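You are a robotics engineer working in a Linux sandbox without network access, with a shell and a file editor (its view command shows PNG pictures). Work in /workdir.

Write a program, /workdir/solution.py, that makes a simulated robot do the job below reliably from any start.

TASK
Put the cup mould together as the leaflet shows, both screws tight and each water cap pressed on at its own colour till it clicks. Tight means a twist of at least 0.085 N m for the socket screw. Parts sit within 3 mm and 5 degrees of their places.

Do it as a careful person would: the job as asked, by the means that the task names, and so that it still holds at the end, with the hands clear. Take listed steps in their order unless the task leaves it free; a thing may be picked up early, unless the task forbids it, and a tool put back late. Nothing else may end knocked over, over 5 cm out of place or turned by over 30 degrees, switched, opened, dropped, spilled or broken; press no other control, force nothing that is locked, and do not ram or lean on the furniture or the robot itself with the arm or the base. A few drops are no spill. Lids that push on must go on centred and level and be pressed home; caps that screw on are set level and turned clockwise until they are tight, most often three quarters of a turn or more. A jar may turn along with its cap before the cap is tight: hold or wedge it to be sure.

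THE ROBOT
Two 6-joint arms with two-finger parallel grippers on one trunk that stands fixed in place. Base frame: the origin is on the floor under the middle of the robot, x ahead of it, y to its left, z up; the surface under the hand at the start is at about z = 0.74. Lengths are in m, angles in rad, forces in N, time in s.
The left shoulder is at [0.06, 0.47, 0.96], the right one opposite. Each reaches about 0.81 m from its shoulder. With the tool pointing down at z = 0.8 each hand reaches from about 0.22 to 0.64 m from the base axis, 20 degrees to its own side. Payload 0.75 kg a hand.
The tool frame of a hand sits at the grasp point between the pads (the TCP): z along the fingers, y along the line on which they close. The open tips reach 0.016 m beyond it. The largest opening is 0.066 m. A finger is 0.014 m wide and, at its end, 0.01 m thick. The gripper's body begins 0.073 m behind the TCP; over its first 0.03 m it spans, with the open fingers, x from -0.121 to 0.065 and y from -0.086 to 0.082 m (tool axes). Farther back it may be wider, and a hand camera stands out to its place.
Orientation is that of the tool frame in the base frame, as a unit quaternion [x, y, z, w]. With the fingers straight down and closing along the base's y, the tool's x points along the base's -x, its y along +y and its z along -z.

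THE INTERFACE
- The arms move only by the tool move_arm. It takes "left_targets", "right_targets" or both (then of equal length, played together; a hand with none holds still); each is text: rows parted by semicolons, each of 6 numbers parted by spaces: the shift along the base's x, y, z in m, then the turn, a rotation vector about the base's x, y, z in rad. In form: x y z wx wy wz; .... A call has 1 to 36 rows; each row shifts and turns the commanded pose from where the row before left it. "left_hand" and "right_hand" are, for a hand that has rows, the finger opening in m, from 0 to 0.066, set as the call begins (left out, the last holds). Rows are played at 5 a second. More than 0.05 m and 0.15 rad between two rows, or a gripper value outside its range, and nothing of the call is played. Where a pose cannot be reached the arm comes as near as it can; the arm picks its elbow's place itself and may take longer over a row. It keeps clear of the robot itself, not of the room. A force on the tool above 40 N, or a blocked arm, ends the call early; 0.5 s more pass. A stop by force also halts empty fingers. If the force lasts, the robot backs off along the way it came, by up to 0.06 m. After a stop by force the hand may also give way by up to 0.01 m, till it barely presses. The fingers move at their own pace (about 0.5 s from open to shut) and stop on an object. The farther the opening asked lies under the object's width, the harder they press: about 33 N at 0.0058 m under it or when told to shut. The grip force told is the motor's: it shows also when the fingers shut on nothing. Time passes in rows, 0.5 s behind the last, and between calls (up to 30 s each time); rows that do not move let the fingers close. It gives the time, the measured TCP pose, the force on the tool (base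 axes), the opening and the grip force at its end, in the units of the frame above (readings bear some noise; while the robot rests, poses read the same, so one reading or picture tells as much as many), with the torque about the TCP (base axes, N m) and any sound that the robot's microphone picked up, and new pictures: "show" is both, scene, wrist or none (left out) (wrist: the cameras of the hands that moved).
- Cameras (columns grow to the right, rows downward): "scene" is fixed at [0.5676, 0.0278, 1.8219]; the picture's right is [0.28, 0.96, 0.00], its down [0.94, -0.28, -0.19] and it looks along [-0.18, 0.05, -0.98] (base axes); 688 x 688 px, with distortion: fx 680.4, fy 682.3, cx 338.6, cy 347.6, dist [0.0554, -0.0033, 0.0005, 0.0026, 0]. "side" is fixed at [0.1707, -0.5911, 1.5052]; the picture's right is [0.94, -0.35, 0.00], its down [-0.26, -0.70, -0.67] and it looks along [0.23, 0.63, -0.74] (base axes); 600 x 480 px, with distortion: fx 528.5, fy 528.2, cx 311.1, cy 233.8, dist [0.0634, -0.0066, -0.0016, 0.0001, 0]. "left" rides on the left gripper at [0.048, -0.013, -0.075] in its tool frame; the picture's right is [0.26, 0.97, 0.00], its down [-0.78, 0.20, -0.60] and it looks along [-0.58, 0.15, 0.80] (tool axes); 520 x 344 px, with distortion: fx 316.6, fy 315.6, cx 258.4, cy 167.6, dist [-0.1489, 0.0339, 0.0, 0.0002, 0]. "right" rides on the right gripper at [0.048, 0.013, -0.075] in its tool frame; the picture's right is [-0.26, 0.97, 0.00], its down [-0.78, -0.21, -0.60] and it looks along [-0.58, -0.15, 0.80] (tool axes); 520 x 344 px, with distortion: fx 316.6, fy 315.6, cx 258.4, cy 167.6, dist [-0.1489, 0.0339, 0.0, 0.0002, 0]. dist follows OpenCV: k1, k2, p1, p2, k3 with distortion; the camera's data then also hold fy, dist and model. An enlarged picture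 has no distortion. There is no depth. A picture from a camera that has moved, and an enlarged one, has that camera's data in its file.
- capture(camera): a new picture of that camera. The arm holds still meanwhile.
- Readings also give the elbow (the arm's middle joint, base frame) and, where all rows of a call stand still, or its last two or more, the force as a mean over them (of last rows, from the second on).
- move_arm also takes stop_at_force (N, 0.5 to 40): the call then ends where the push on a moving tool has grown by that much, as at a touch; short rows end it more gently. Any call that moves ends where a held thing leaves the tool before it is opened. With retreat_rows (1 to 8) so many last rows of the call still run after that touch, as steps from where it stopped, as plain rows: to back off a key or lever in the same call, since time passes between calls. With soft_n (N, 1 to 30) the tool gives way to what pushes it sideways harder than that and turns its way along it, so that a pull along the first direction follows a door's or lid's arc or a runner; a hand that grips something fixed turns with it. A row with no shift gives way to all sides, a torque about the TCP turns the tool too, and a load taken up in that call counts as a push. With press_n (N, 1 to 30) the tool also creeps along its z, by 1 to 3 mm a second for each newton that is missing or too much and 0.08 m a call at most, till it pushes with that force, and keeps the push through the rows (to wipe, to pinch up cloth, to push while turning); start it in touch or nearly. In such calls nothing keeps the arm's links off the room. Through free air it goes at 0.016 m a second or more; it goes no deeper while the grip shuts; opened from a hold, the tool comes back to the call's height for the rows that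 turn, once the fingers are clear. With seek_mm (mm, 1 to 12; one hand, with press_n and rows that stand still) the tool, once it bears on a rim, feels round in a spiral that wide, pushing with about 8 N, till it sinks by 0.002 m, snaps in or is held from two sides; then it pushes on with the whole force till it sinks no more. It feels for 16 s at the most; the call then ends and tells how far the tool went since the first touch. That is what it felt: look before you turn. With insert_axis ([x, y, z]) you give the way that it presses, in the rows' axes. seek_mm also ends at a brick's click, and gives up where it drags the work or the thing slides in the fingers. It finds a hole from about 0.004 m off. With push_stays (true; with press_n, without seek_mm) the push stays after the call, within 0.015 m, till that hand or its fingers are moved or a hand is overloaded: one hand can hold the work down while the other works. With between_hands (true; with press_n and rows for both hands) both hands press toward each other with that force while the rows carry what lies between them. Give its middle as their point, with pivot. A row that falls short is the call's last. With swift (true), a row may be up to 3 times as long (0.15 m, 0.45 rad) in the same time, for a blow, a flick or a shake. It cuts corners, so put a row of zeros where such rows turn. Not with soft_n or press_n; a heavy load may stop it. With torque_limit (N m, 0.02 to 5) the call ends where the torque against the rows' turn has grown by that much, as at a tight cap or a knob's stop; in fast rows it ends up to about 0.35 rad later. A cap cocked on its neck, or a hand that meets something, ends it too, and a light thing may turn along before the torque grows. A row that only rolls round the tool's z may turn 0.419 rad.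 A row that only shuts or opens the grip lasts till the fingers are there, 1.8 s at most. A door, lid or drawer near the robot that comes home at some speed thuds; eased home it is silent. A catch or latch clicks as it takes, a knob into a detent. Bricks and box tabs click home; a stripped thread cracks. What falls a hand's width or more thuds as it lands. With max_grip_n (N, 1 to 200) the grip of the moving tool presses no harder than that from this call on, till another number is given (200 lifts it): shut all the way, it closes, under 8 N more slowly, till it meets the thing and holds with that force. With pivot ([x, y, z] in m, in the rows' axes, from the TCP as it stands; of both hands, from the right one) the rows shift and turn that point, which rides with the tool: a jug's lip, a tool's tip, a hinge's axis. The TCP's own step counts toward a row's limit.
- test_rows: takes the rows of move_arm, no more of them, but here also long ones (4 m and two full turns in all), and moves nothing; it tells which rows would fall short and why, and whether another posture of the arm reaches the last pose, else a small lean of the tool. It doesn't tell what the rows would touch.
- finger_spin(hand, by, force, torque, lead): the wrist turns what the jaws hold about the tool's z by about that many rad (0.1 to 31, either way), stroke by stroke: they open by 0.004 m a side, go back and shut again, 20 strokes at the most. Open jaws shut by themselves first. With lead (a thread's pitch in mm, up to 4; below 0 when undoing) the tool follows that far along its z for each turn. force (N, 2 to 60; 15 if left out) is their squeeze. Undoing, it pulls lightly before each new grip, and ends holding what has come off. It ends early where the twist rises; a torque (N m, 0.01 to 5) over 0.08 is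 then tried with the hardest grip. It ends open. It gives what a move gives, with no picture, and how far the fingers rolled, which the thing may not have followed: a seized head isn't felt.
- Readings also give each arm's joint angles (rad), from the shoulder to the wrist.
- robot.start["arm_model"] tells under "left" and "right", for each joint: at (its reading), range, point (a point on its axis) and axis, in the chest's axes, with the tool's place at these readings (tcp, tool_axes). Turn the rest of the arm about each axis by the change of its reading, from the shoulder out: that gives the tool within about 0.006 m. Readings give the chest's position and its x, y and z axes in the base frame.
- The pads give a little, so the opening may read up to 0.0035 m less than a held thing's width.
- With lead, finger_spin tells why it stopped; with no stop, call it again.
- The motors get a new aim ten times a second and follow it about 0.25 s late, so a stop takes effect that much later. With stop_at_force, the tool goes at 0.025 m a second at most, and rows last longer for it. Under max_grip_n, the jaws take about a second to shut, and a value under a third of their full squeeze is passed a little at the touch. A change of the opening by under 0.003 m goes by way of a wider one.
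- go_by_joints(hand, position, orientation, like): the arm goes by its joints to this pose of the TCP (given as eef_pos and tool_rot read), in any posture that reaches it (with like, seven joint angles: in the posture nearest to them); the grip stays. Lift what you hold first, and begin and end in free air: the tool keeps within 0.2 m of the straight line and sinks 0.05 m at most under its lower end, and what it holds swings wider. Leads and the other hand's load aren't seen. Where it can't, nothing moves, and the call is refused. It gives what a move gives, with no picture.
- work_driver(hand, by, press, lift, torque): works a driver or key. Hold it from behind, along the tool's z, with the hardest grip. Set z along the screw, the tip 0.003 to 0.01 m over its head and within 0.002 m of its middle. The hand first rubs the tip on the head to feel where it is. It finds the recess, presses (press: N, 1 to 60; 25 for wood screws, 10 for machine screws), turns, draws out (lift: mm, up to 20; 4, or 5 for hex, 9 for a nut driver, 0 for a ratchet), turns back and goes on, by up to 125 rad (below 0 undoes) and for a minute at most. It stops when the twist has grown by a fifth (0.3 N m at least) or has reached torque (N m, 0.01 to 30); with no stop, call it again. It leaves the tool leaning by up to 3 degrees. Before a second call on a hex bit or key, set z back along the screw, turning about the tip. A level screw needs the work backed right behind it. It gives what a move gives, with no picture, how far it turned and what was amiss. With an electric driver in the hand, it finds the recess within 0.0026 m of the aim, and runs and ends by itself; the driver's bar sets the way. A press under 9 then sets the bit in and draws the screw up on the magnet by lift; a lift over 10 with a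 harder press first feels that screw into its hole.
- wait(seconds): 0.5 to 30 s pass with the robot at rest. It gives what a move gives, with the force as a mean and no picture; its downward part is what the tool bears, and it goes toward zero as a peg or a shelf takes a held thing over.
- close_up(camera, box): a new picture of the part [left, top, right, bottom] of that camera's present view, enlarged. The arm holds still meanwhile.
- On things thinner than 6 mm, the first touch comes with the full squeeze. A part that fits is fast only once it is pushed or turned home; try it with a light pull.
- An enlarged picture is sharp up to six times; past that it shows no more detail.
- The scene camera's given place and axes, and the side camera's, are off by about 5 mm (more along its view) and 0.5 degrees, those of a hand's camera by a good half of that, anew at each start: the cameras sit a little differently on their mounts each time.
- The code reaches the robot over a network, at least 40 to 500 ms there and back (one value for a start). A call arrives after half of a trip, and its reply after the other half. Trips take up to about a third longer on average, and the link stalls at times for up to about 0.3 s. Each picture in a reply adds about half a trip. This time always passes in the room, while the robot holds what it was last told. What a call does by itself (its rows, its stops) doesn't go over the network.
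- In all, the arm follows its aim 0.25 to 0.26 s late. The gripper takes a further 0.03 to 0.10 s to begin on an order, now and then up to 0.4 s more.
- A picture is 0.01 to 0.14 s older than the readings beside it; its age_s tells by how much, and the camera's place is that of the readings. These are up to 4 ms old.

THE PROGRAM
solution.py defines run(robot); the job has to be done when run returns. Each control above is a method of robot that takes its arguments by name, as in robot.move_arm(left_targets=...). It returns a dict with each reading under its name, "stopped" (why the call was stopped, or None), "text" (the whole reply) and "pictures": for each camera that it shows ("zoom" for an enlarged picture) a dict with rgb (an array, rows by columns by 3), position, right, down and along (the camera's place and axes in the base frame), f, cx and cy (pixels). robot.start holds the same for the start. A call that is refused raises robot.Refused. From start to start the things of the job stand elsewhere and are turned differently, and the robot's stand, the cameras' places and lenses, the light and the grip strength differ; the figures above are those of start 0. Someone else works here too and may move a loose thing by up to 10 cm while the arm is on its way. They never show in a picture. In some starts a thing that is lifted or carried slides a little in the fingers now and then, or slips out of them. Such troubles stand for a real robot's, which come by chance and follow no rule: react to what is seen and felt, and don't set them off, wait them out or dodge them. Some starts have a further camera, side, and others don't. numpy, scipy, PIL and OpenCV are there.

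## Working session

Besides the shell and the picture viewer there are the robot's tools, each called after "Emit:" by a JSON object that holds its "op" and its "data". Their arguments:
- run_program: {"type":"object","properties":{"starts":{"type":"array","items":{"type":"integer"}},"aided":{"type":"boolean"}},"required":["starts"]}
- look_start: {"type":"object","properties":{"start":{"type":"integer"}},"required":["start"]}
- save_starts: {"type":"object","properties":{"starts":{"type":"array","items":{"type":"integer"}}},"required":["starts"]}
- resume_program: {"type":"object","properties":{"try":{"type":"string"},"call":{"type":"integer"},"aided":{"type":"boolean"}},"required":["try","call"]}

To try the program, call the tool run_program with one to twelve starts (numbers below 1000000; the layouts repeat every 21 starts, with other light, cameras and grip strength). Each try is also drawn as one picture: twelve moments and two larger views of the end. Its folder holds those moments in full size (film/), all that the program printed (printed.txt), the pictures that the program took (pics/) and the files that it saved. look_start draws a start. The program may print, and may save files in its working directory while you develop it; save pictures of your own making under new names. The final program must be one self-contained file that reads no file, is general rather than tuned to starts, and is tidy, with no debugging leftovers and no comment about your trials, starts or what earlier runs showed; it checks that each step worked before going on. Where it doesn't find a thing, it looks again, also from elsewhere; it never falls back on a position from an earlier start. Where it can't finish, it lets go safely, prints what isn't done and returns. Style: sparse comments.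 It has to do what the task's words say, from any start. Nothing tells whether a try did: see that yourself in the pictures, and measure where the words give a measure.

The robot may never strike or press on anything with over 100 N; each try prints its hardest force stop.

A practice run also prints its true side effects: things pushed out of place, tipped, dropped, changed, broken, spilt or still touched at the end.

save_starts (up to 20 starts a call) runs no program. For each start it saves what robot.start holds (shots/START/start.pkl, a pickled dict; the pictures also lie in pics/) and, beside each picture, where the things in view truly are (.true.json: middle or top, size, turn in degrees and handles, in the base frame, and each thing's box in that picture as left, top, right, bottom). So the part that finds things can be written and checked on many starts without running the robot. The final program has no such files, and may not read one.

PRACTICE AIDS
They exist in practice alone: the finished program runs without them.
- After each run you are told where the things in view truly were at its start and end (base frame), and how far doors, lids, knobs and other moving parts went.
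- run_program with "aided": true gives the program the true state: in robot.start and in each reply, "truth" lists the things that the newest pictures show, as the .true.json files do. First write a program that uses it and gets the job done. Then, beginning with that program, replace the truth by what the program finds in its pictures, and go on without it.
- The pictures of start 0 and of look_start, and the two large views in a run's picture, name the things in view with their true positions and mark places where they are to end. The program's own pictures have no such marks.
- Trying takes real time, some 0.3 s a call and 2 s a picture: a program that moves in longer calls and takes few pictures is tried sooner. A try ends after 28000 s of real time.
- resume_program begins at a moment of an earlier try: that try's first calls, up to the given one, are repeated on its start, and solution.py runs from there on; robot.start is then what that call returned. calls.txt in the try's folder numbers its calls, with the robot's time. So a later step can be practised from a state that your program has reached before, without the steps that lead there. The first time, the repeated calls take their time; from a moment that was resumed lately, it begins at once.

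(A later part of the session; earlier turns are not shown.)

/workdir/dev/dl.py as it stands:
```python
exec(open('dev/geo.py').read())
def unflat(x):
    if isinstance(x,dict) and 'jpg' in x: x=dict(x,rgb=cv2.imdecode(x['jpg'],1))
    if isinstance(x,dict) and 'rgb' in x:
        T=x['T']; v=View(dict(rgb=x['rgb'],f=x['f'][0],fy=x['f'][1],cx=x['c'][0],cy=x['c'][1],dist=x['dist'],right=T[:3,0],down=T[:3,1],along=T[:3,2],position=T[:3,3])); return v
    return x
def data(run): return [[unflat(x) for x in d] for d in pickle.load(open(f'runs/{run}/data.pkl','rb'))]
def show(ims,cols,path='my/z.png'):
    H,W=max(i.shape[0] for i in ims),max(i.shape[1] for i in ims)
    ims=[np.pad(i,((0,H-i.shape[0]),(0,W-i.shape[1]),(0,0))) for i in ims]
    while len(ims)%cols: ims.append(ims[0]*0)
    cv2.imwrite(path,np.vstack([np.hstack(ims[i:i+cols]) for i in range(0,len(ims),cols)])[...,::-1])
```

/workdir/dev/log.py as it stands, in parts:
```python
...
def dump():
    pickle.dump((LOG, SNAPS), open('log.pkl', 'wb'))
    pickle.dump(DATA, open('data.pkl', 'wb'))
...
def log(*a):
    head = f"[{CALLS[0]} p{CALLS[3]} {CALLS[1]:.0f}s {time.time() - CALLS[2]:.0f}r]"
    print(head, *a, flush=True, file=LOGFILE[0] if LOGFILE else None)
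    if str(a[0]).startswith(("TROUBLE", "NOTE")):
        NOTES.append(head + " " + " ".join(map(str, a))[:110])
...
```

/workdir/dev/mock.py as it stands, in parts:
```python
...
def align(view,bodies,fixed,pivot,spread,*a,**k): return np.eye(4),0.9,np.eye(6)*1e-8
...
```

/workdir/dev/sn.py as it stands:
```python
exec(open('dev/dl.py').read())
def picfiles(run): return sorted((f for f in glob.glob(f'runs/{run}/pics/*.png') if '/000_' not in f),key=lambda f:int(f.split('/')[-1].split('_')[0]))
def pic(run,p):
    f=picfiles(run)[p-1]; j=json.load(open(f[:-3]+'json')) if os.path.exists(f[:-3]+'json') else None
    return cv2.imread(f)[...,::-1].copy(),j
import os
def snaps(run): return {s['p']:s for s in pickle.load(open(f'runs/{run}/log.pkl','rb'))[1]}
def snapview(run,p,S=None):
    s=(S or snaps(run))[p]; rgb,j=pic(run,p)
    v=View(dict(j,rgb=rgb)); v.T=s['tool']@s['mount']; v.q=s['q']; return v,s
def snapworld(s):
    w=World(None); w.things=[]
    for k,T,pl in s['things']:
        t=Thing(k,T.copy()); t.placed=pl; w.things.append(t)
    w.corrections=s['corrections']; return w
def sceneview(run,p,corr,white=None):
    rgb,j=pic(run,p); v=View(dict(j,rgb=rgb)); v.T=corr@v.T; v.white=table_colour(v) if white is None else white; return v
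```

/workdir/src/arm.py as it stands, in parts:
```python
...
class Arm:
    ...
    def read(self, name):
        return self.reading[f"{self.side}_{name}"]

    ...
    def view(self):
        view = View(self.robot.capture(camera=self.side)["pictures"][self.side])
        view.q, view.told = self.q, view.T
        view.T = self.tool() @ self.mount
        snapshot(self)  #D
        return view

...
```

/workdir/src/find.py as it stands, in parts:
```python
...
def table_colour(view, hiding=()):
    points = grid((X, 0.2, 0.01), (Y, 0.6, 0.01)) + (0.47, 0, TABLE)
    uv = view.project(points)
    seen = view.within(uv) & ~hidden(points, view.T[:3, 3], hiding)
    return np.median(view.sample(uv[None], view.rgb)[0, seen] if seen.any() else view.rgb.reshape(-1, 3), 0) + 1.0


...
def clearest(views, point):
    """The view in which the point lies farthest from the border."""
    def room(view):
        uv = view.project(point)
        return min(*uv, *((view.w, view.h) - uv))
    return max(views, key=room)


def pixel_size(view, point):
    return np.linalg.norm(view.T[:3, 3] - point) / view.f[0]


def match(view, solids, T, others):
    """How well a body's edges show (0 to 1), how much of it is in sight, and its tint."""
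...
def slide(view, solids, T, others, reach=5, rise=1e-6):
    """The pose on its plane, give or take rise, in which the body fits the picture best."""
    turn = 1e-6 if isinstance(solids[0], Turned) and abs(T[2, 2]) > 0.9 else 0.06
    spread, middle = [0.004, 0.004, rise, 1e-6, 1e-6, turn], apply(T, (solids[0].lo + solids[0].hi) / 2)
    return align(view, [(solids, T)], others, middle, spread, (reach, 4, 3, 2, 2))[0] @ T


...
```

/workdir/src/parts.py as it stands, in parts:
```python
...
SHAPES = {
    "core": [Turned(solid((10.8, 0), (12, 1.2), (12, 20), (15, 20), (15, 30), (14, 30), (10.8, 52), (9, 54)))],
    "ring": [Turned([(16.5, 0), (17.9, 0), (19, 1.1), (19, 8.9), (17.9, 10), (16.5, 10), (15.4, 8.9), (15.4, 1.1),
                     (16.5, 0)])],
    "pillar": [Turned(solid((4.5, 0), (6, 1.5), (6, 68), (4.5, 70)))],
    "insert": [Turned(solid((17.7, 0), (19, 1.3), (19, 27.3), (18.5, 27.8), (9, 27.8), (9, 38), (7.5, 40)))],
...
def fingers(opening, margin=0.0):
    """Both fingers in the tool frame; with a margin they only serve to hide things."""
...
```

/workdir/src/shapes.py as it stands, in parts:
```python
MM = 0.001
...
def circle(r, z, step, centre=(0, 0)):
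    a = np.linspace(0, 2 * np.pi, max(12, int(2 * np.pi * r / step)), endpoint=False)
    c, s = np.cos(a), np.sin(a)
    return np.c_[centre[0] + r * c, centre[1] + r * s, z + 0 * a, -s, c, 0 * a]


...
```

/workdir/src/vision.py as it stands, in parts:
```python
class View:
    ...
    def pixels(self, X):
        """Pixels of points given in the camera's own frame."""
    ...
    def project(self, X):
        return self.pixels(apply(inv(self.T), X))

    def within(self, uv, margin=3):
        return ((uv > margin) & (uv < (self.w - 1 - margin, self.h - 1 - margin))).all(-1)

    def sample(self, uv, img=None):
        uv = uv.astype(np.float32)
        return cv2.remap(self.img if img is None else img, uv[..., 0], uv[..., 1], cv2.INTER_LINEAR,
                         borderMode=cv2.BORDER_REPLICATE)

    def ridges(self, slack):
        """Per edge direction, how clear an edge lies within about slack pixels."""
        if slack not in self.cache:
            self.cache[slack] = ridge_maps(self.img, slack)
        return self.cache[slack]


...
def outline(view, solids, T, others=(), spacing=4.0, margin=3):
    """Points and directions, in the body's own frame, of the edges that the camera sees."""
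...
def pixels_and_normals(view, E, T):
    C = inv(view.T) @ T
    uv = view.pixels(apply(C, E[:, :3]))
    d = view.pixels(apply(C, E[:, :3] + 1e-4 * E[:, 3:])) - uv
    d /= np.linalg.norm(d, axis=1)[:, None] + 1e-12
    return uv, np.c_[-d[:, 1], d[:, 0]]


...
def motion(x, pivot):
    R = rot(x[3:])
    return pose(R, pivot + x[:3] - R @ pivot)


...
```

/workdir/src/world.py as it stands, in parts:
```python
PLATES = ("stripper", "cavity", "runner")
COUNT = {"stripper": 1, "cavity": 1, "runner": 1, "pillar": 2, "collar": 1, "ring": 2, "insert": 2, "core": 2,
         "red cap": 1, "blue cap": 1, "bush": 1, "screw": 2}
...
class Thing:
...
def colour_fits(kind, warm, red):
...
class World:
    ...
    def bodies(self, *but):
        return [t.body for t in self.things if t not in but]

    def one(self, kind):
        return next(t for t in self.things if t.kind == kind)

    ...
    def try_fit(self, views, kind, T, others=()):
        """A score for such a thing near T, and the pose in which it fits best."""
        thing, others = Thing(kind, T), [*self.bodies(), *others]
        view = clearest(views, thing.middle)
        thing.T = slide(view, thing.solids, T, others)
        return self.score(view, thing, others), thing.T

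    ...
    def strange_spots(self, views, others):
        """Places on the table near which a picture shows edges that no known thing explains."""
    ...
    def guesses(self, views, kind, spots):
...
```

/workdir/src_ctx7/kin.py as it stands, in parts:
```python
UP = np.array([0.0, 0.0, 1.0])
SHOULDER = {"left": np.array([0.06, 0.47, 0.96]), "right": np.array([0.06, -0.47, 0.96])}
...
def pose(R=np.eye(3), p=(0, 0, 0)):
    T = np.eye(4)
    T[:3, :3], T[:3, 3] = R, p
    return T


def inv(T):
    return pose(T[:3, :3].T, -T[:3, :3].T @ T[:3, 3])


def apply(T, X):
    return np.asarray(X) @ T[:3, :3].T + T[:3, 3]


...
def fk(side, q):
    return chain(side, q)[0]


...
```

```bash
cd /workdir; export OMP_NUM_THREADS=1 OPENBLAS_NUM_THREADS=1; cat dev/geo.py | head -30; cat > dev/s1.py <<'E'
exec(open('dev/sn.py').read())
ims=[]
for run,p in (('020_start2',163),('020_start0',287),('020_start0',300),('020_start6',138),('020_start10',161),('020_start2',233)):
    v,s=snapview(run,p); w=snapworld(s)
    base=w.one('base').T
    scr=[t for t in w.things if t.kind=='screw' and t.T[2,3]>0.79 and not t.placed][0]
    G=min((base@pose(p=np.array([x,y,70])*MM) for x,y in ((57,17),(-57,-17))),key=lambda G:np.linalg.norm((G-scr.T)[:3,3]))
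    uv=v.project(apply(G,0.02*UP)); print(run,p,uv,(scr.T-G)[:3,3]*1e3,(v.T-G)[:3,3])
    x0,y0=(uv-(55,55)).astype(int); x0=max(x0,0); y0=max(y0,0)
    im=cv2.resize(v.rgb[y0:y0+110,x0:x0+110],None,fx=4,fy=4,interpolation=cv2.INTER_CUBIC)
    E=outline(v,SHAPES['screw'],G,[b for b in w.bodies(scr)],3)
    for u in v.project(apply(G,E[:,:3])): cv2.circle(im,tuple(((u-(x0,y0)+.5)*4).astype(int).tolist()),1,(255,0,0),-1)
    ims.append(im)
show(ims,3)
E
python3 dev/s1.py
```

```text
import pickle,sys
exec(''.join(open(f).read() for f in ('dev/head.py','src/kin.py','src/shapes.py','src/parts.py','src/vision.py','src/find.py','src/world.py','dev/log.py','src/arm.py','src/plan.py','src/order.py')))
np.set_printoptions(precision=4,suppress=True,linewidth=160)
def fitgen(view,solids,T,basis,others=(),reaches=(12,8,5,3,2,2,2)):
    for reach in reaches:
        E=outline(view,solids,T,others,3); uv,n=pixels_and_normals(view,E,T); d,w=nearest_edges(view,uv,n,reach)
        def mv(x): return pose(rot(x[3:])@T[:3,:3],T[:3,3]+x[:3])
        J=np.stack([((pixels_and_normals(view,E,mv(np.eye(6)[b]*1e-5))[0]-uv)*n).sum(1)/1e-5 for b in basis],1)
        x=np.zeros(len(basis))
        for it in range(5):
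            ww=w/(1+((d-J@x)/(reach/4))**2); x=np.linalg.lstsq(J*np.sqrt(ww)[:,None],d*np.sqrt(ww),rcond=None)[0]
        X=np.zeros(6); X[list(basis)]=x; T=mv(X)
    return T
def coarse(view,solids,T,R=60,others=()):
    E=outline(view,solids,T,others,4); uv,n=pixels_and_normals(view,E,T)
    gx=cv2.Sobel(view.img,-1,1,0)/8; gy=cv2.Sobel(view.img,-1,0,1)/8
    S=np.zeros((2*R+1,2*R+1)); maps={}
    for (u,v),m in zip(uv.round().astype(int),n):
        b=int(round(np.arctan2(m[1],m[0])/np.pi*8))%8
        if b not in maps:
            c,s=np.cos(b*np.pi/8),np.sin(b*np.pi/8); r=np.maximum(np.linalg.norm(gx*c+gy*s,axis=2)-np.linalg.norm(gx*s-gy*c,axis=2),0)
            maps[b]=np.pad(cv2.GaussianBlur(r/(r+6),(0,0),1.5),R)
        S+=maps[b][v:v+2*R+1,u:u+2*R+1]
    j,i=np.unravel_index(S.argmax(),S.shape)
    return np.array([i-R,j-R])
def shift_plane(view,T,duv):
    p=T[:3,3]; J=np.stack([(view.project(p+e*1e-4)-view.project(p))/1e-4 for e in np.eye(3)[:2]],1)
    return pose(T[:3,:3],p+np.r_[np.linalg.solve(J,duv),0])
def draw(view,items,scale=1,crop=None,others=()):
    im=cv2.resize(view.rgb,None,fx=scale,fy=scale,interpolation=cv2.INTER_CUBIC)
020_start2 163 [252.5415  78.9873] [-1.5076 -0.5362 -1.0326] [-0.0418 -0.0217  0.1519]
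020_start0 287 [252.8246  64.5656] [0.0466 0.5278 1.0258] [-0.0395  0.0263  0.1557]
020_start0 300 [254.8672  59.1552] [0.2806 1.0425 1.1706] [-0.0454  0.0354  0.1523]
020_start6 138 [259.5931  70.5861] [ 0.3073 -0.9951  1.1098] [-0.0489  0.0275  0.1401]
020_start10 161 [263.3246  71.7699] [-0.0213 -1.4506  2.0857] [-0.0427 -0.0173  0.1496]
020_start2 233 [263.6912   6.2291] [8.0287 5.5658 6.2606] [-0.0363 -0.0396  0.1574]
```

View /workdir/my/z.png

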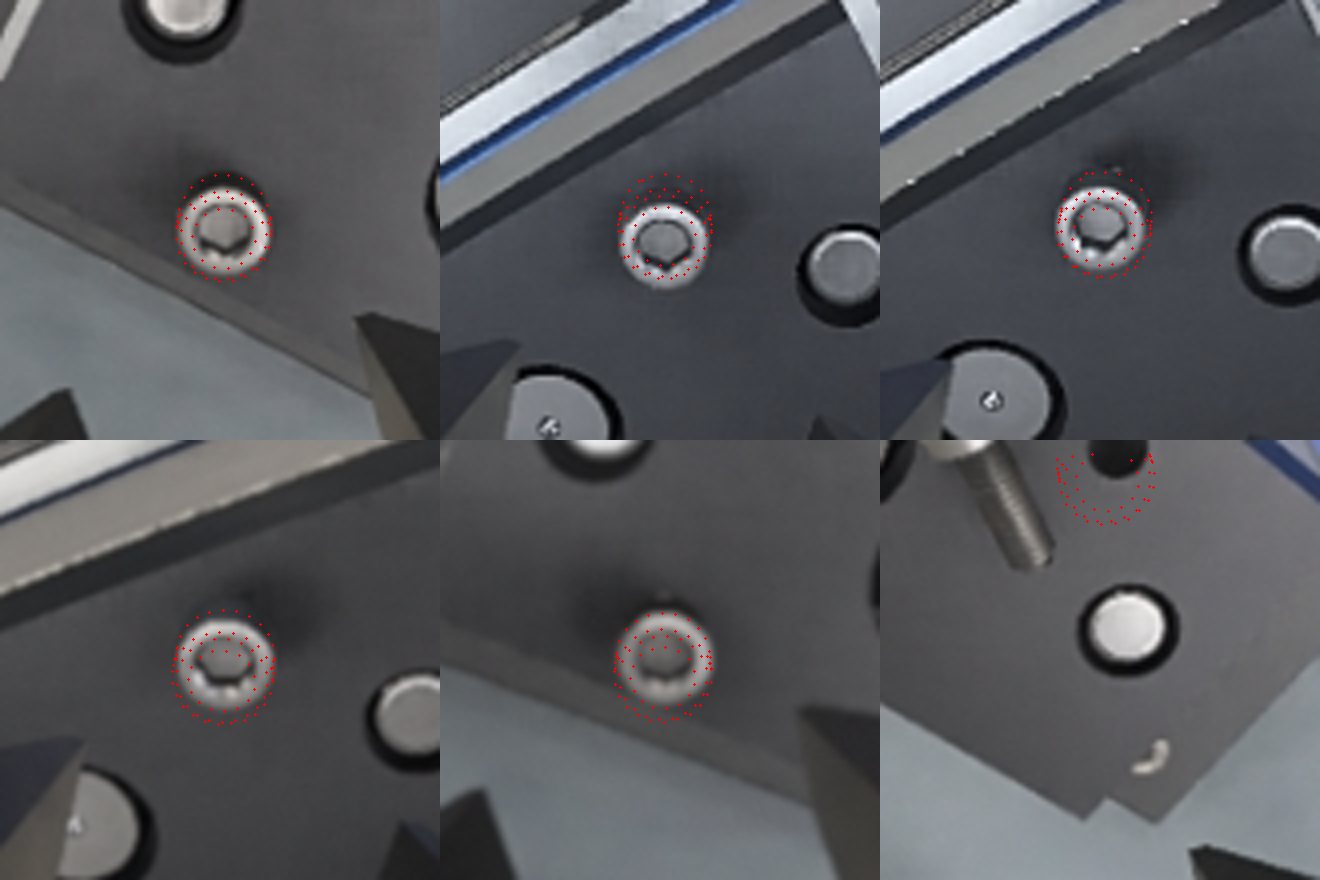

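```bash
cd /workdir; ls shots | tr '\n' ' '; ls shots/0 shots/0/pics; cat > dev/s2.py <<'E'
import cv2,numpy as np,glob
ims=[]
for s in (1,3,5,8,9,13,14,16,17,18,19,11):
    f=glob.glob(f'shots/{s}/pics/*scene.png')[0]
    ims.append(cv2.resize(cv2.imread(f)[60:560],None,fx=0.68,fy=0.68,interpolation=cv2.INTER_AREA))
cv2.imwrite('my/z.png',np.vstack([np.hstack(ims[i:i+3]) for i in range(0,12,3)]))
E
python3 dev/s2.py
```

```text
0 1 10 11 12 13 14 15 16 17 18 19 2 3 4 5 6 7 8 9 shots/0:
pics
start.pkl

shots/0/pics:
000_left.json
000_left.png
000_left.true.json
000_right.json
000_right.png
000_right.true.json
000_scene.json
000_scene.png
000_scene.true.json
000_side.json
000_side.png
000_side.true.json
```

View /workdir/my/z.png

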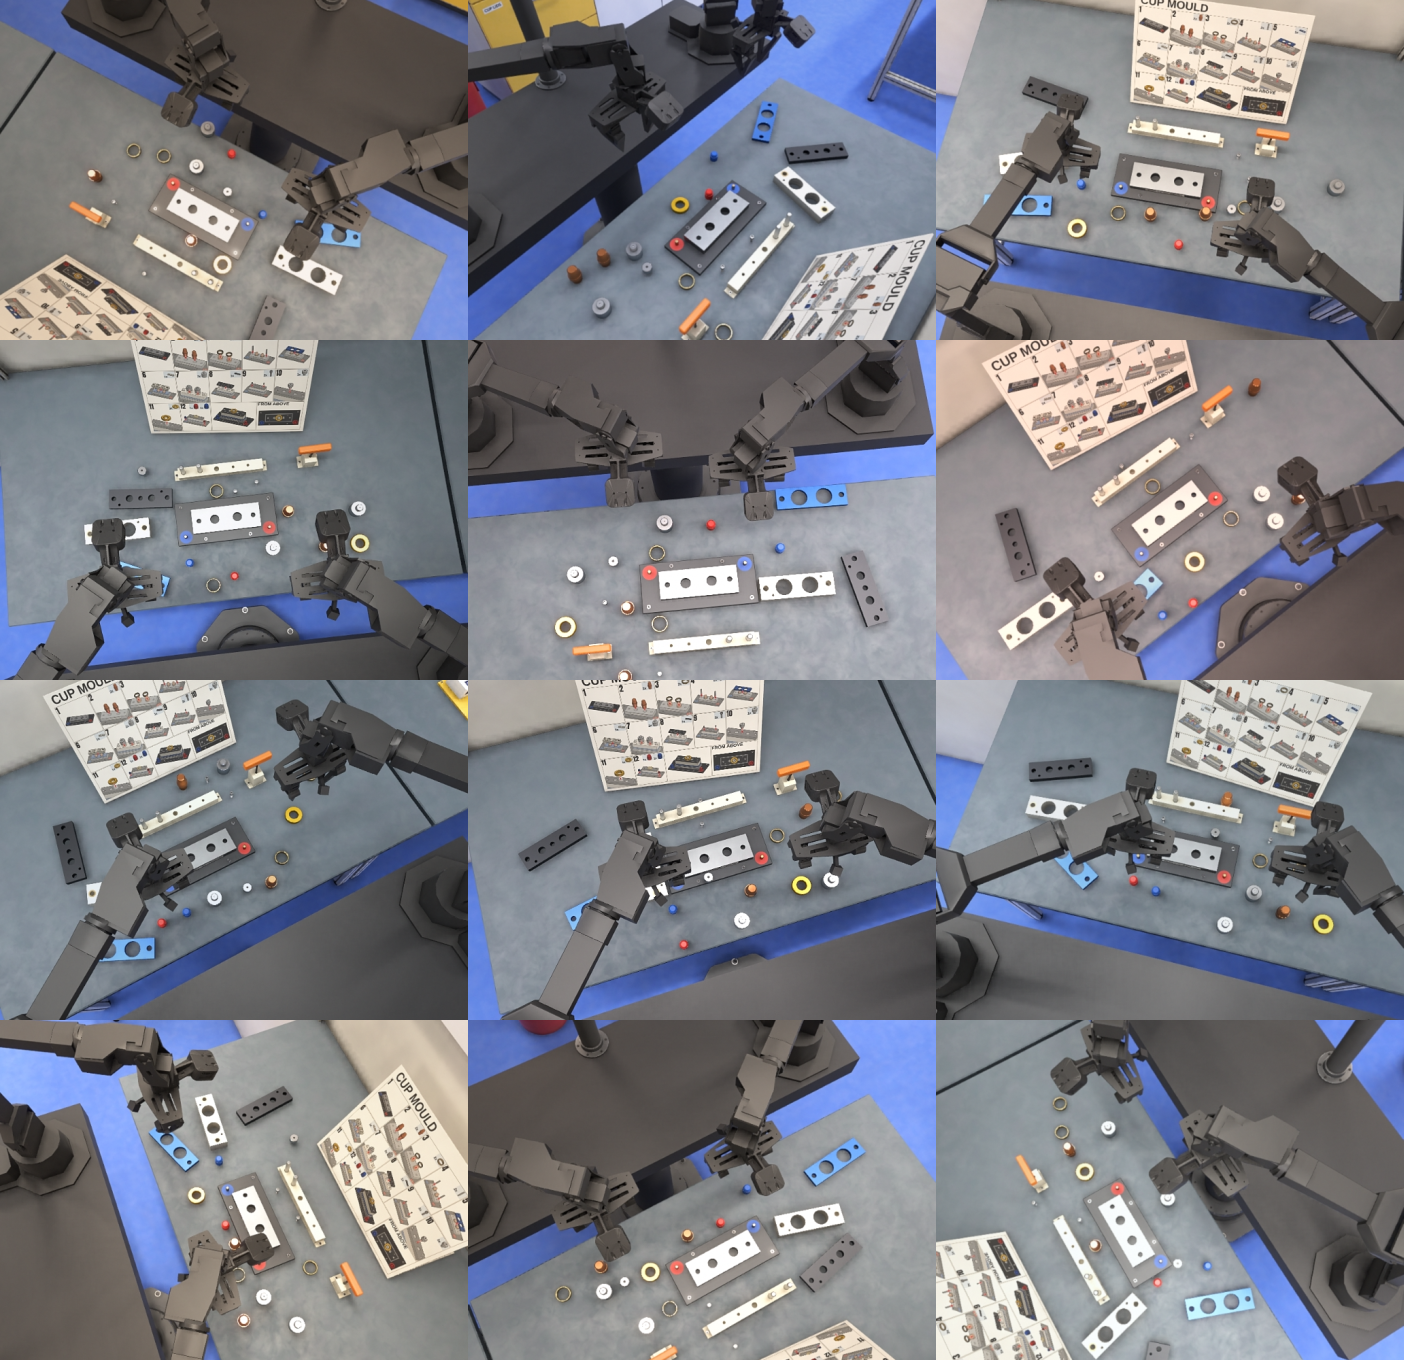

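```bash
cd /workdir; for r in runs/*; do n=$(ls $r/pics 2>/dev/null | wc -l); [ $n -gt 0 ] && echo -n "$r:$n "; done; echo; ls -d */ ; du -sh my dev 2>/dev/null; ls my | grep -v "\.png" | head -20; cat dev/m7.py | head -30; ls runs/020_start5; ls runs/020_start5/pics | head -12 | tr '\n' ' '
```

```text
runs/019_start0:126 runs/019_start10:140 runs/019_start5:82 runs/020_start0:848 runs/020_start10:588 runs/020_start13:154 runs/020_start2:532 runs/020_start5:338 runs/020_start6:618 
dev/
my/
pics/
runs/
shots/
src/
src_ctx4/
src_ctx5/
src_ctx6/
src_ctx7/
start0/
23M	my
300K	dev
hand.pkl
leaf.pkl
mem.txt
mock.txt
p1a.txt
p1b.txt
pnp9.pkl
pnp9b.pkl
solution_015.py
w21.pkl
w23.pkl
w26.pkl
w29.pkl
w31.pkl
w33.pkl
exec(open('dev/sn.py').read())
run='020_start5'; S=snaps(run); s=S[120]; w=snapworld(s); w.upset={'insert'}
print([f.split('/')[-1] for f in picfiles(run)[:10]],[f.split('/')[-1] for f in picfiles(run)[119:128]])
C=s['corrections']['scene']; whole=sceneview(run,121,C); tiles=[sceneview(run,p,C,whole.white) for p in range(122,128)]
spots=list(w.strange_spots(tiles,[])); print(len(spots))
p=np.array([.392,-.132,.74])+(w.one('base').T[:3,3]-[.51,.18,.74])
v=clearest(tiles,p)
res=[cell_search(v,SHAPES['insert'],pose(p=p)@T,0.02) for T in w.postures('insert')]
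res.sort(key=lambda r:-r[0])
for sc,T in res[:5]: print(round(sc,2),T[:3,2].round(2),T[:3,3],w.try_fit(tiles,'insert',T)[0])
ims=[]
for t in tiles:
    im=t.rgb.copy()
    for q in spots: cv2.circle(im,tuple(t.project(q).astype(int).tolist()),4,(255,0,0),-1)
    ims.append(im)
ims.append(draw(v,[(SHAPES['insert'],w.try_fit(tiles,'insert',res[0][1])[1])],4,(v.project(p+.02*UP),340)))
show(ims,4)
calls.txt
data.pkl
film
film.png
log.pkl
log.txt
pics
printed.txt
solution.py
000_left.json 000_left.png 000_right.json 000_right.png 000_scene.json 000_scene.png 000_side.json 000_side.png 006_scene.json 006_scene.png 007_zoom.json 007_zoom.png 
```

```bash
cd /workdir; export OMP_NUM_THREADS=1 OPENBLAS_NUM_THREADS=1; cat dev/ed.py; cat >> src/find.py <<'E'


def distances(view, bodies):
    """How many pixels each pixel lies from the bodies."""
    free = np.ones((view.h, view.w), np.uint8)
    for solids, T in bodies:
        for s in solids:
            P = apply(inv(view.T) @ T, s.skin)
            uv = view.pixels(P[(P[:, 2] > 0.01) & (np.hypot(P[:, 0], P[:, 1]) < 1.4 * P[:, 2])])
            if len(uv) > 2:
                cv2.fillConvexPoly(free, cv2.convexHull(uv.round().astype(np.int32)), 0)
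    return cv2.distanceTransform(free, cv2.DIST_L2, 3)
E
cat > dev/s3.py <<'E'
exec(open('dev/sn.py').read())
import time
def stats(w,view,thing,others):
    sc,sight,col=match(view,thing.solids,thing.T,others)
    if sight==0: return np.zeros(5)
    size=pixel_size(view,thing.middle); own=distances(view,[thing.body]); far=distances(view,others)
    ring=(own>4)&(own<4+0.006/size)&(far>4); edges=view.ridges(2).max(0)>0.45
    clutter=(edges&ring).sum()/(0.006/size)/3
    E=outline(view,thing.solids,thing.T,others,3); uv=pixels_and_normals(view,E,thing.T)[0]
    masked=(view.sample(uv[None],far)[0]<2.5).mean()
    rgb=(view.rgb[ring]+1.0)/view.white; off=np.abs(np.log(rgb[:,0]/rgb[:,2])).mean() if len(rgb) else 0
    lum=np.log(rgb.mean(1)).mean() if len(rgb) else 0
    return np.array([sc*min(1,.5+sight)*colour_fits(thing.kind,*col),clutter,masked,off,lum])
out=[]
for st in sys.argv[1:]:
    run='020_start'+st; S=snaps(run); p0=min(S); ps=sorted(S); 
    last=[p for p in ps if S[p]['load'] is None and p<min(q for q in ps if S[q]['load'] is not None)][-3]
    w=snapworld(S[last]); C=w.corrections['scene']; whole=sceneview(run,1,C); tiles=[sceneview(run,p,C,whole.white) for p in range(3,p0)]
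    sets=[(tiles,[],'tiles')]
    for p in (ps[0],ps[4],ps[7]):
        v,s=snapview(run,p,S); s2=[S[q] for q in ps if S[q]['side']==s['side'] and q<=last][-1]
        T=motion(s2['errors'][6:12],SHOULDER[s['side']])@fk(s['side'],s['q']+s2['errors'][:6]); v.T=T@s2['mount']; f=(fingers(s['width'],1.0),T)
        D,sh,_=align(v,w.bodies(w.one('leaflet')),[f],v.T[:3,3],[.003]*3+[.01]*3,(10,8,6,4,3,2,2)); v.T=inv(D)@v.T; f=(f[0],inv(D)@T)
        v.white=table_colour(v,[f,*w.bodies()]); sets.append(([v],[f],'hand%d'%p))
    for views,others,name in sets:
        for t in w.things:
            v=clearest(views,t.middle)
            if t.loose and t.kind not in PLATES and v.within(v.project(t.middle),15):
                rest=[*w.bodies(t),*others]; u=Thing(t.kind,slide(v,t.solids,t.T,rest)); out.append((st,name,True,t.kind,u.T,pixel_size(v,t.middle),stats(w,v,u,rest)))
        spots=list(w.strange_spots(views,others)); w.upset=set(COUNT)
        for kind in ('screw','pillar','bush','insert'):
            for _,T in w.guesses(views,kind,spots)[:8]:
                T=w.try_fit(views,kind,T,others)[1]; u=Thing(kind,T); v=clearest(views,u.middle)
                out.append((st,name,False,kind,T,pixel_size(v,u.middle),stats(w,v,u,[*w.bodies(),*others])))
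pickle.dump(out,open('my/s3_%s.pkl'%sys.argv[1],'wb'))
E
(time python3 dev/s3.py 0 2 5) 2>&1 | tail -5 & (python3 dev/s3.py 6 10 13 2>&1 | tail -5); wait
```

```text
def sub(f,a,b,n=1):
    s=open(f).read(); assert s.count(a)>=1,(f,a); assert n==0 or s.count(a)==n,(f,a,s.count(a)); open(f,'w').write(s.replace(a,b))
def between(f,a,b,new):
    s=open(f).read(); assert s.count(a)==1,(f,a,s.count(a)); i=s.index(a); j=s.index(b,i+1) if b else len(s); open(f,'w').write(s[:i]+new+s[j:])
Still running in the background as job /tmp/bash_jobs.1000/cf758947942d (pid 5513).
```

```bash
cd /workdir; export OMP_NUM_THREADS=1 OPENBLAS_NUM_THREADS=1; tail -8 /tmp/bash_jobs.1000/cf758947942d/stdout; cat > dev/s4.py <<'E'
import pickle,numpy as np
np.set_printoptions(precision=2,suppress=True,linewidth=160)
out=sum((pickle.load(open(f'my/s3_{s}.pkl','rb')) for s in '06'),[])
for name in ('tiles','hand'):
    T=[o for o in out if o[1].startswith(name) and o[2]]; F=[o for o in out if o[1].startswith(name) and not o[2]]
    print(name,len(T),len(F))
    A=np.array([o[6] for o in T]); B=np.array([o[6] for o in F])
    print(' true pct',*np.percentile(A,[2,10,50,90,98],axis=0).T,sep='\n   ')
    print(' false pct',*np.percentile(B,[2,10,50,90,98],axis=0).T,sep='\n   ')
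    f=lambda s:s[0]*(1-0.3*s[2])-0.06*s[1]-max(s[3]-0.15,0)
    print(' worst true'); 
    for o in sorted(T,key=lambda o:f(o[6]))[:8]: print('   ',o[0],o[1],o[3],o[4][:3,3],round(o[5]*1e3,2),o[6],round(f(o[6]),2))
    print(' best false'); 
    for o in sorted(F,key=lambda o:-f(o[6]))[:10]: print('   ',o[0],o[1],o[3],o[4][:3,3],round(o[4][2,2],1),round(o[5]*1e3,2),o[6],round(f(o[6]),2))
E
python3 dev/s4.py
```

```text
def sub(f,a,b,n=1):
    s=open(f).read(); assert s.count(a)>=1,(f,a); assert n==0 or s.count(a)==n,(f,a,s.count(a)); open(f,'w').write(s.replace(a,b))
def between(f,a,b,new):
    s=open(f).read(); assert s.count(a)==1,(f,a,s.count(a)); i=s.index(a); j=s.index(b,i+1) if b else len(s); open(f,'w').write(s[:i]+new+s[j:])

real	19m38.569s
user	19m19.594s
sys	0m1.116s
tiles 84 173
 true pct
   [0.61 0.65 0.75 0.87 0.88]
   [ 0.    0.    4.63 11.66 15.11]
   [0.   0.   0.   0.52 1.  ]
   [0.   0.01 0.02 0.03 0.08]
   [-0.34 -0.31 -0.2  -0.08 -0.03]
 false pct
   [0.   0.   0.36 0.66 0.82]
   [ 0.    0.    3.74 29.8  44.06]
   [0.   0.   0.02 1.   1.  ]
   [0.   0.01 0.03 0.36 0.46]
   [-1.03 -0.66 -0.24 -0.    0.  ]
 worst true
    13 tiles screw [0.19 0.23 0.74] 0.61 [ 0.75 18.03  0.    0.14 -0.31] -0.33
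    5 tiles collar [0.37 0.38 0.74] 0.61 [ 0.85 16.8   0.    0.04 -0.11] -0.16
    6 tiles bush [0.41 0.31 0.74] 0.66 [ 0.77 14.12  0.    0.02 -0.22] -0.08
    5 tiles core [0.45 0.08 0.74] 0.6 [ 0.8  13.13  0.39  0.04 -0.27] -0.08
    5 tiles core [0.43 0.21 0.74] 0.6 [ 0.82 14.23  0.    0.02 -0.17] -0.04
    6 tiles core [ 0.43 -0.34  0.74] 0.63 [ 0.78 13.16  0.    0.01 -0.27] -0.01
    10 tiles bush [ 0.48 -0.43  0.74] 0.69 [ 0.67 11.16  0.    0.03 -0.32] 0.0
    13 tiles red cap [0.3  0.22 0.74] 0.61 [ 0.77 11.79  0.    0.14 -0.16] 0.06
 best false
    13 tiles screw [0.67 0.16 0.74] 1.0 0.64 [ 0.72  1.32  0.    0.02 -0.32] 0.64
    0 tiles insert [0.29 0.02 0.74] 1.0 0.64 [ 0.83  0.71  1.    0.01 -0.35] 0.54
    13 tiles insert [ 0.34 -0.05  0.74] 1.0 0.63 [ 0.79  1.36  1.    0.02 -0.1 ] 0.47
    0 tiles screw [ 0.61 -0.08  0.76] -1.0 0.62 [ 0.67  0.    1.    0.01 -0.3 ] 0.47
    6 tiles screw [ 0.6  -0.14  0.76] -1.0 0.6 [ 0.63  0.03  1.    0.02 -0.3 ] 0.44
    6 tiles screw [ 0.61 -0.04  0.76] -1.0 0.6 [ 0.62  0.07  1.    0.02 -0.21] 0.43
    13 tiles insert [ 0.41 -0.07  0.74] 1.0 0.63 [ 0.79  2.15  1.    0.02 -0.08] 0.42
    6 tiles screw [ 0.6  -0.18  0.74] 1.0 0.6 [ 0.65  0.6   1.    0.03 -0.38] 0.42
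    6 tiles screw [ 0.6  -0.18  0.76] -1.0 0.6 [ 0.64  0.53  1.    0.04 -0.43] 0.42
    0 tiles insert [ 0.4  -0.18  0.74] 1.0 0.63 [ 0.84  2.89  1.    0.02 -0.14] 0.41
hand 166 576
 true pct
   [0.   0.   0.1  0.56 0.72]
   [ 0.    0.    1.47 13.5  19.01]
   [0.   0.   0.   0.75 1.  ]
   [0.   0.   0.01 0.23 0.47]
   [-0.44 -0.24 -0.04  0.    0.01]
 false pct
   [0.   0.   0.32 0.57 0.67]
   [ 0.    0.    2.73 14.39 21.6 ]
   [0.   0.   0.31 1.   1.  ]
   [0.   0.   0.03 0.39 0.71]
   [-0.73 -0.29 -0.05  0.05  0.33]
 worst true
    0 hand13 collar [0.37 0.01 0.74] 1.04 [ 0.22 32.12  0.    0.74 -0.36] -2.29
    5 hand16 core [0.45 0.08 0.74] 0.83 [ 0.   19.36  0.38  0.5  -0.55] -1.51
    5 hand13 ring [0.43 0.29 0.74] 0.9 [ 0.13 25.41  0.    0.07 -0.18] -1.39
    5 hand16 collar [0.37 0.38 0.74] 1.63 [ 0.05 18.25  0.    0.34 -0.1 ] -1.24
    5 hand13 blue cap [0.48 0.4  0.74] 1.07 [ 0.   18.68  0.    0.24 -0.17] -1.21
    13 hand19 collar [0.38 0.16 0.74] 1.07 [ 0.08 18.89  0.09  0.24 -0.11] -1.15
    5 hand16 bush [0.48 0.01 0.74] 0.8 [ 0.08 19.06  0.    0.07 -0.23] -1.07
    10 hand16 core [ 0.63 -0.4   0.74] 2.06 [ 0.26 13.42  0.14  0.64 -0.17] -1.04
 best false
    2 hand13 bush [ 0.79 -0.27  0.74] 0.4 2.3 [ 0.79  0.    1.    0.01 -0.14] 0.55
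    6 hand19 screw [0.54 0.2  0.74] 0.1 1.25 [ 0.77  0.21  1.    0.01 -0.03] 0.52
    2 hand16 pillar [0.65 0.03 0.75] 0.0 1.47 [0.55 0.   0.31 0.01 0.  ] 0.49
    2 hand16 pillar [0.58 0.01 0.75] 0.0 1.47 [0.53 0.   0.28 0.01 0.  ] 0.49
    6 hand19 screw [0.5  0.25 0.74] 0.1 1.36 [0.68 0.   1.   0.01 0.  ] 0.48
    2 hand9 pillar [ 0.66 -0.19  0.75] -0.0 2.04 [ 0.56  0.11  0.7   0.01 -0.08] 0.44
    0 hand16 pillar [0.61 0.16 0.75] 0.0 1.43 [ 0.47  0.24  0.2   0.01 -0.04] 0.43
    2 hand13 screw [ 0.65 -0.56  0.74] 0.1 2.67 [ 0.61  0.    1.    0.01 -0.04] 0.43
    6 hand19 bush [0.8  0.51 0.75] -0.0 2.34 [ 0.52  1.56  0.    0.01 -0.09] 0.43
    2 hand9 pillar [ 0.66 -0.12  0.75] -0.0 2.04 [ 0.54  0.11  0.68  0.01 -0.08] 0.42
```

```bash
cd /workdir; export OMP_NUM_THREADS=1 OPENBLAS_NUM_THREADS=1; cat > dev/s5.py <<'E'
exec(open('dev/sn.py').read())
run='020_start5'; S=snaps(run); s=S[120]; w=snapworld(s)
C=s['corrections']['scene']; whole=sceneview(run,121,C); tiles=[sceneview(run,p,C,whole.white) for p in range(122,128)]
def vis(v,bodies):
    r=v.ridges(2).max(0); far=distances(v,bodies)
    im=v.rgb.copy(); im[(r>0.45)&(far>4)]=(255,255,0); im[(r>0.62)&(far>4)]=(255,0,0); im[(far>3.5)&(far<4.6)]=(0,255,0); return im
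p=np.array([.392,-.132,.74]); v=clearest(tiles,p)
v2,s2=snapview(run,128,S) if 128 in S else snapview(run,120,S)
show([vis(v,w.bodies()),vis(clearest(tiles,np.array([.37,.38,.74])),w.bodies())],2)
E
python3 dev/s5.py
```

```text
(no output)
```

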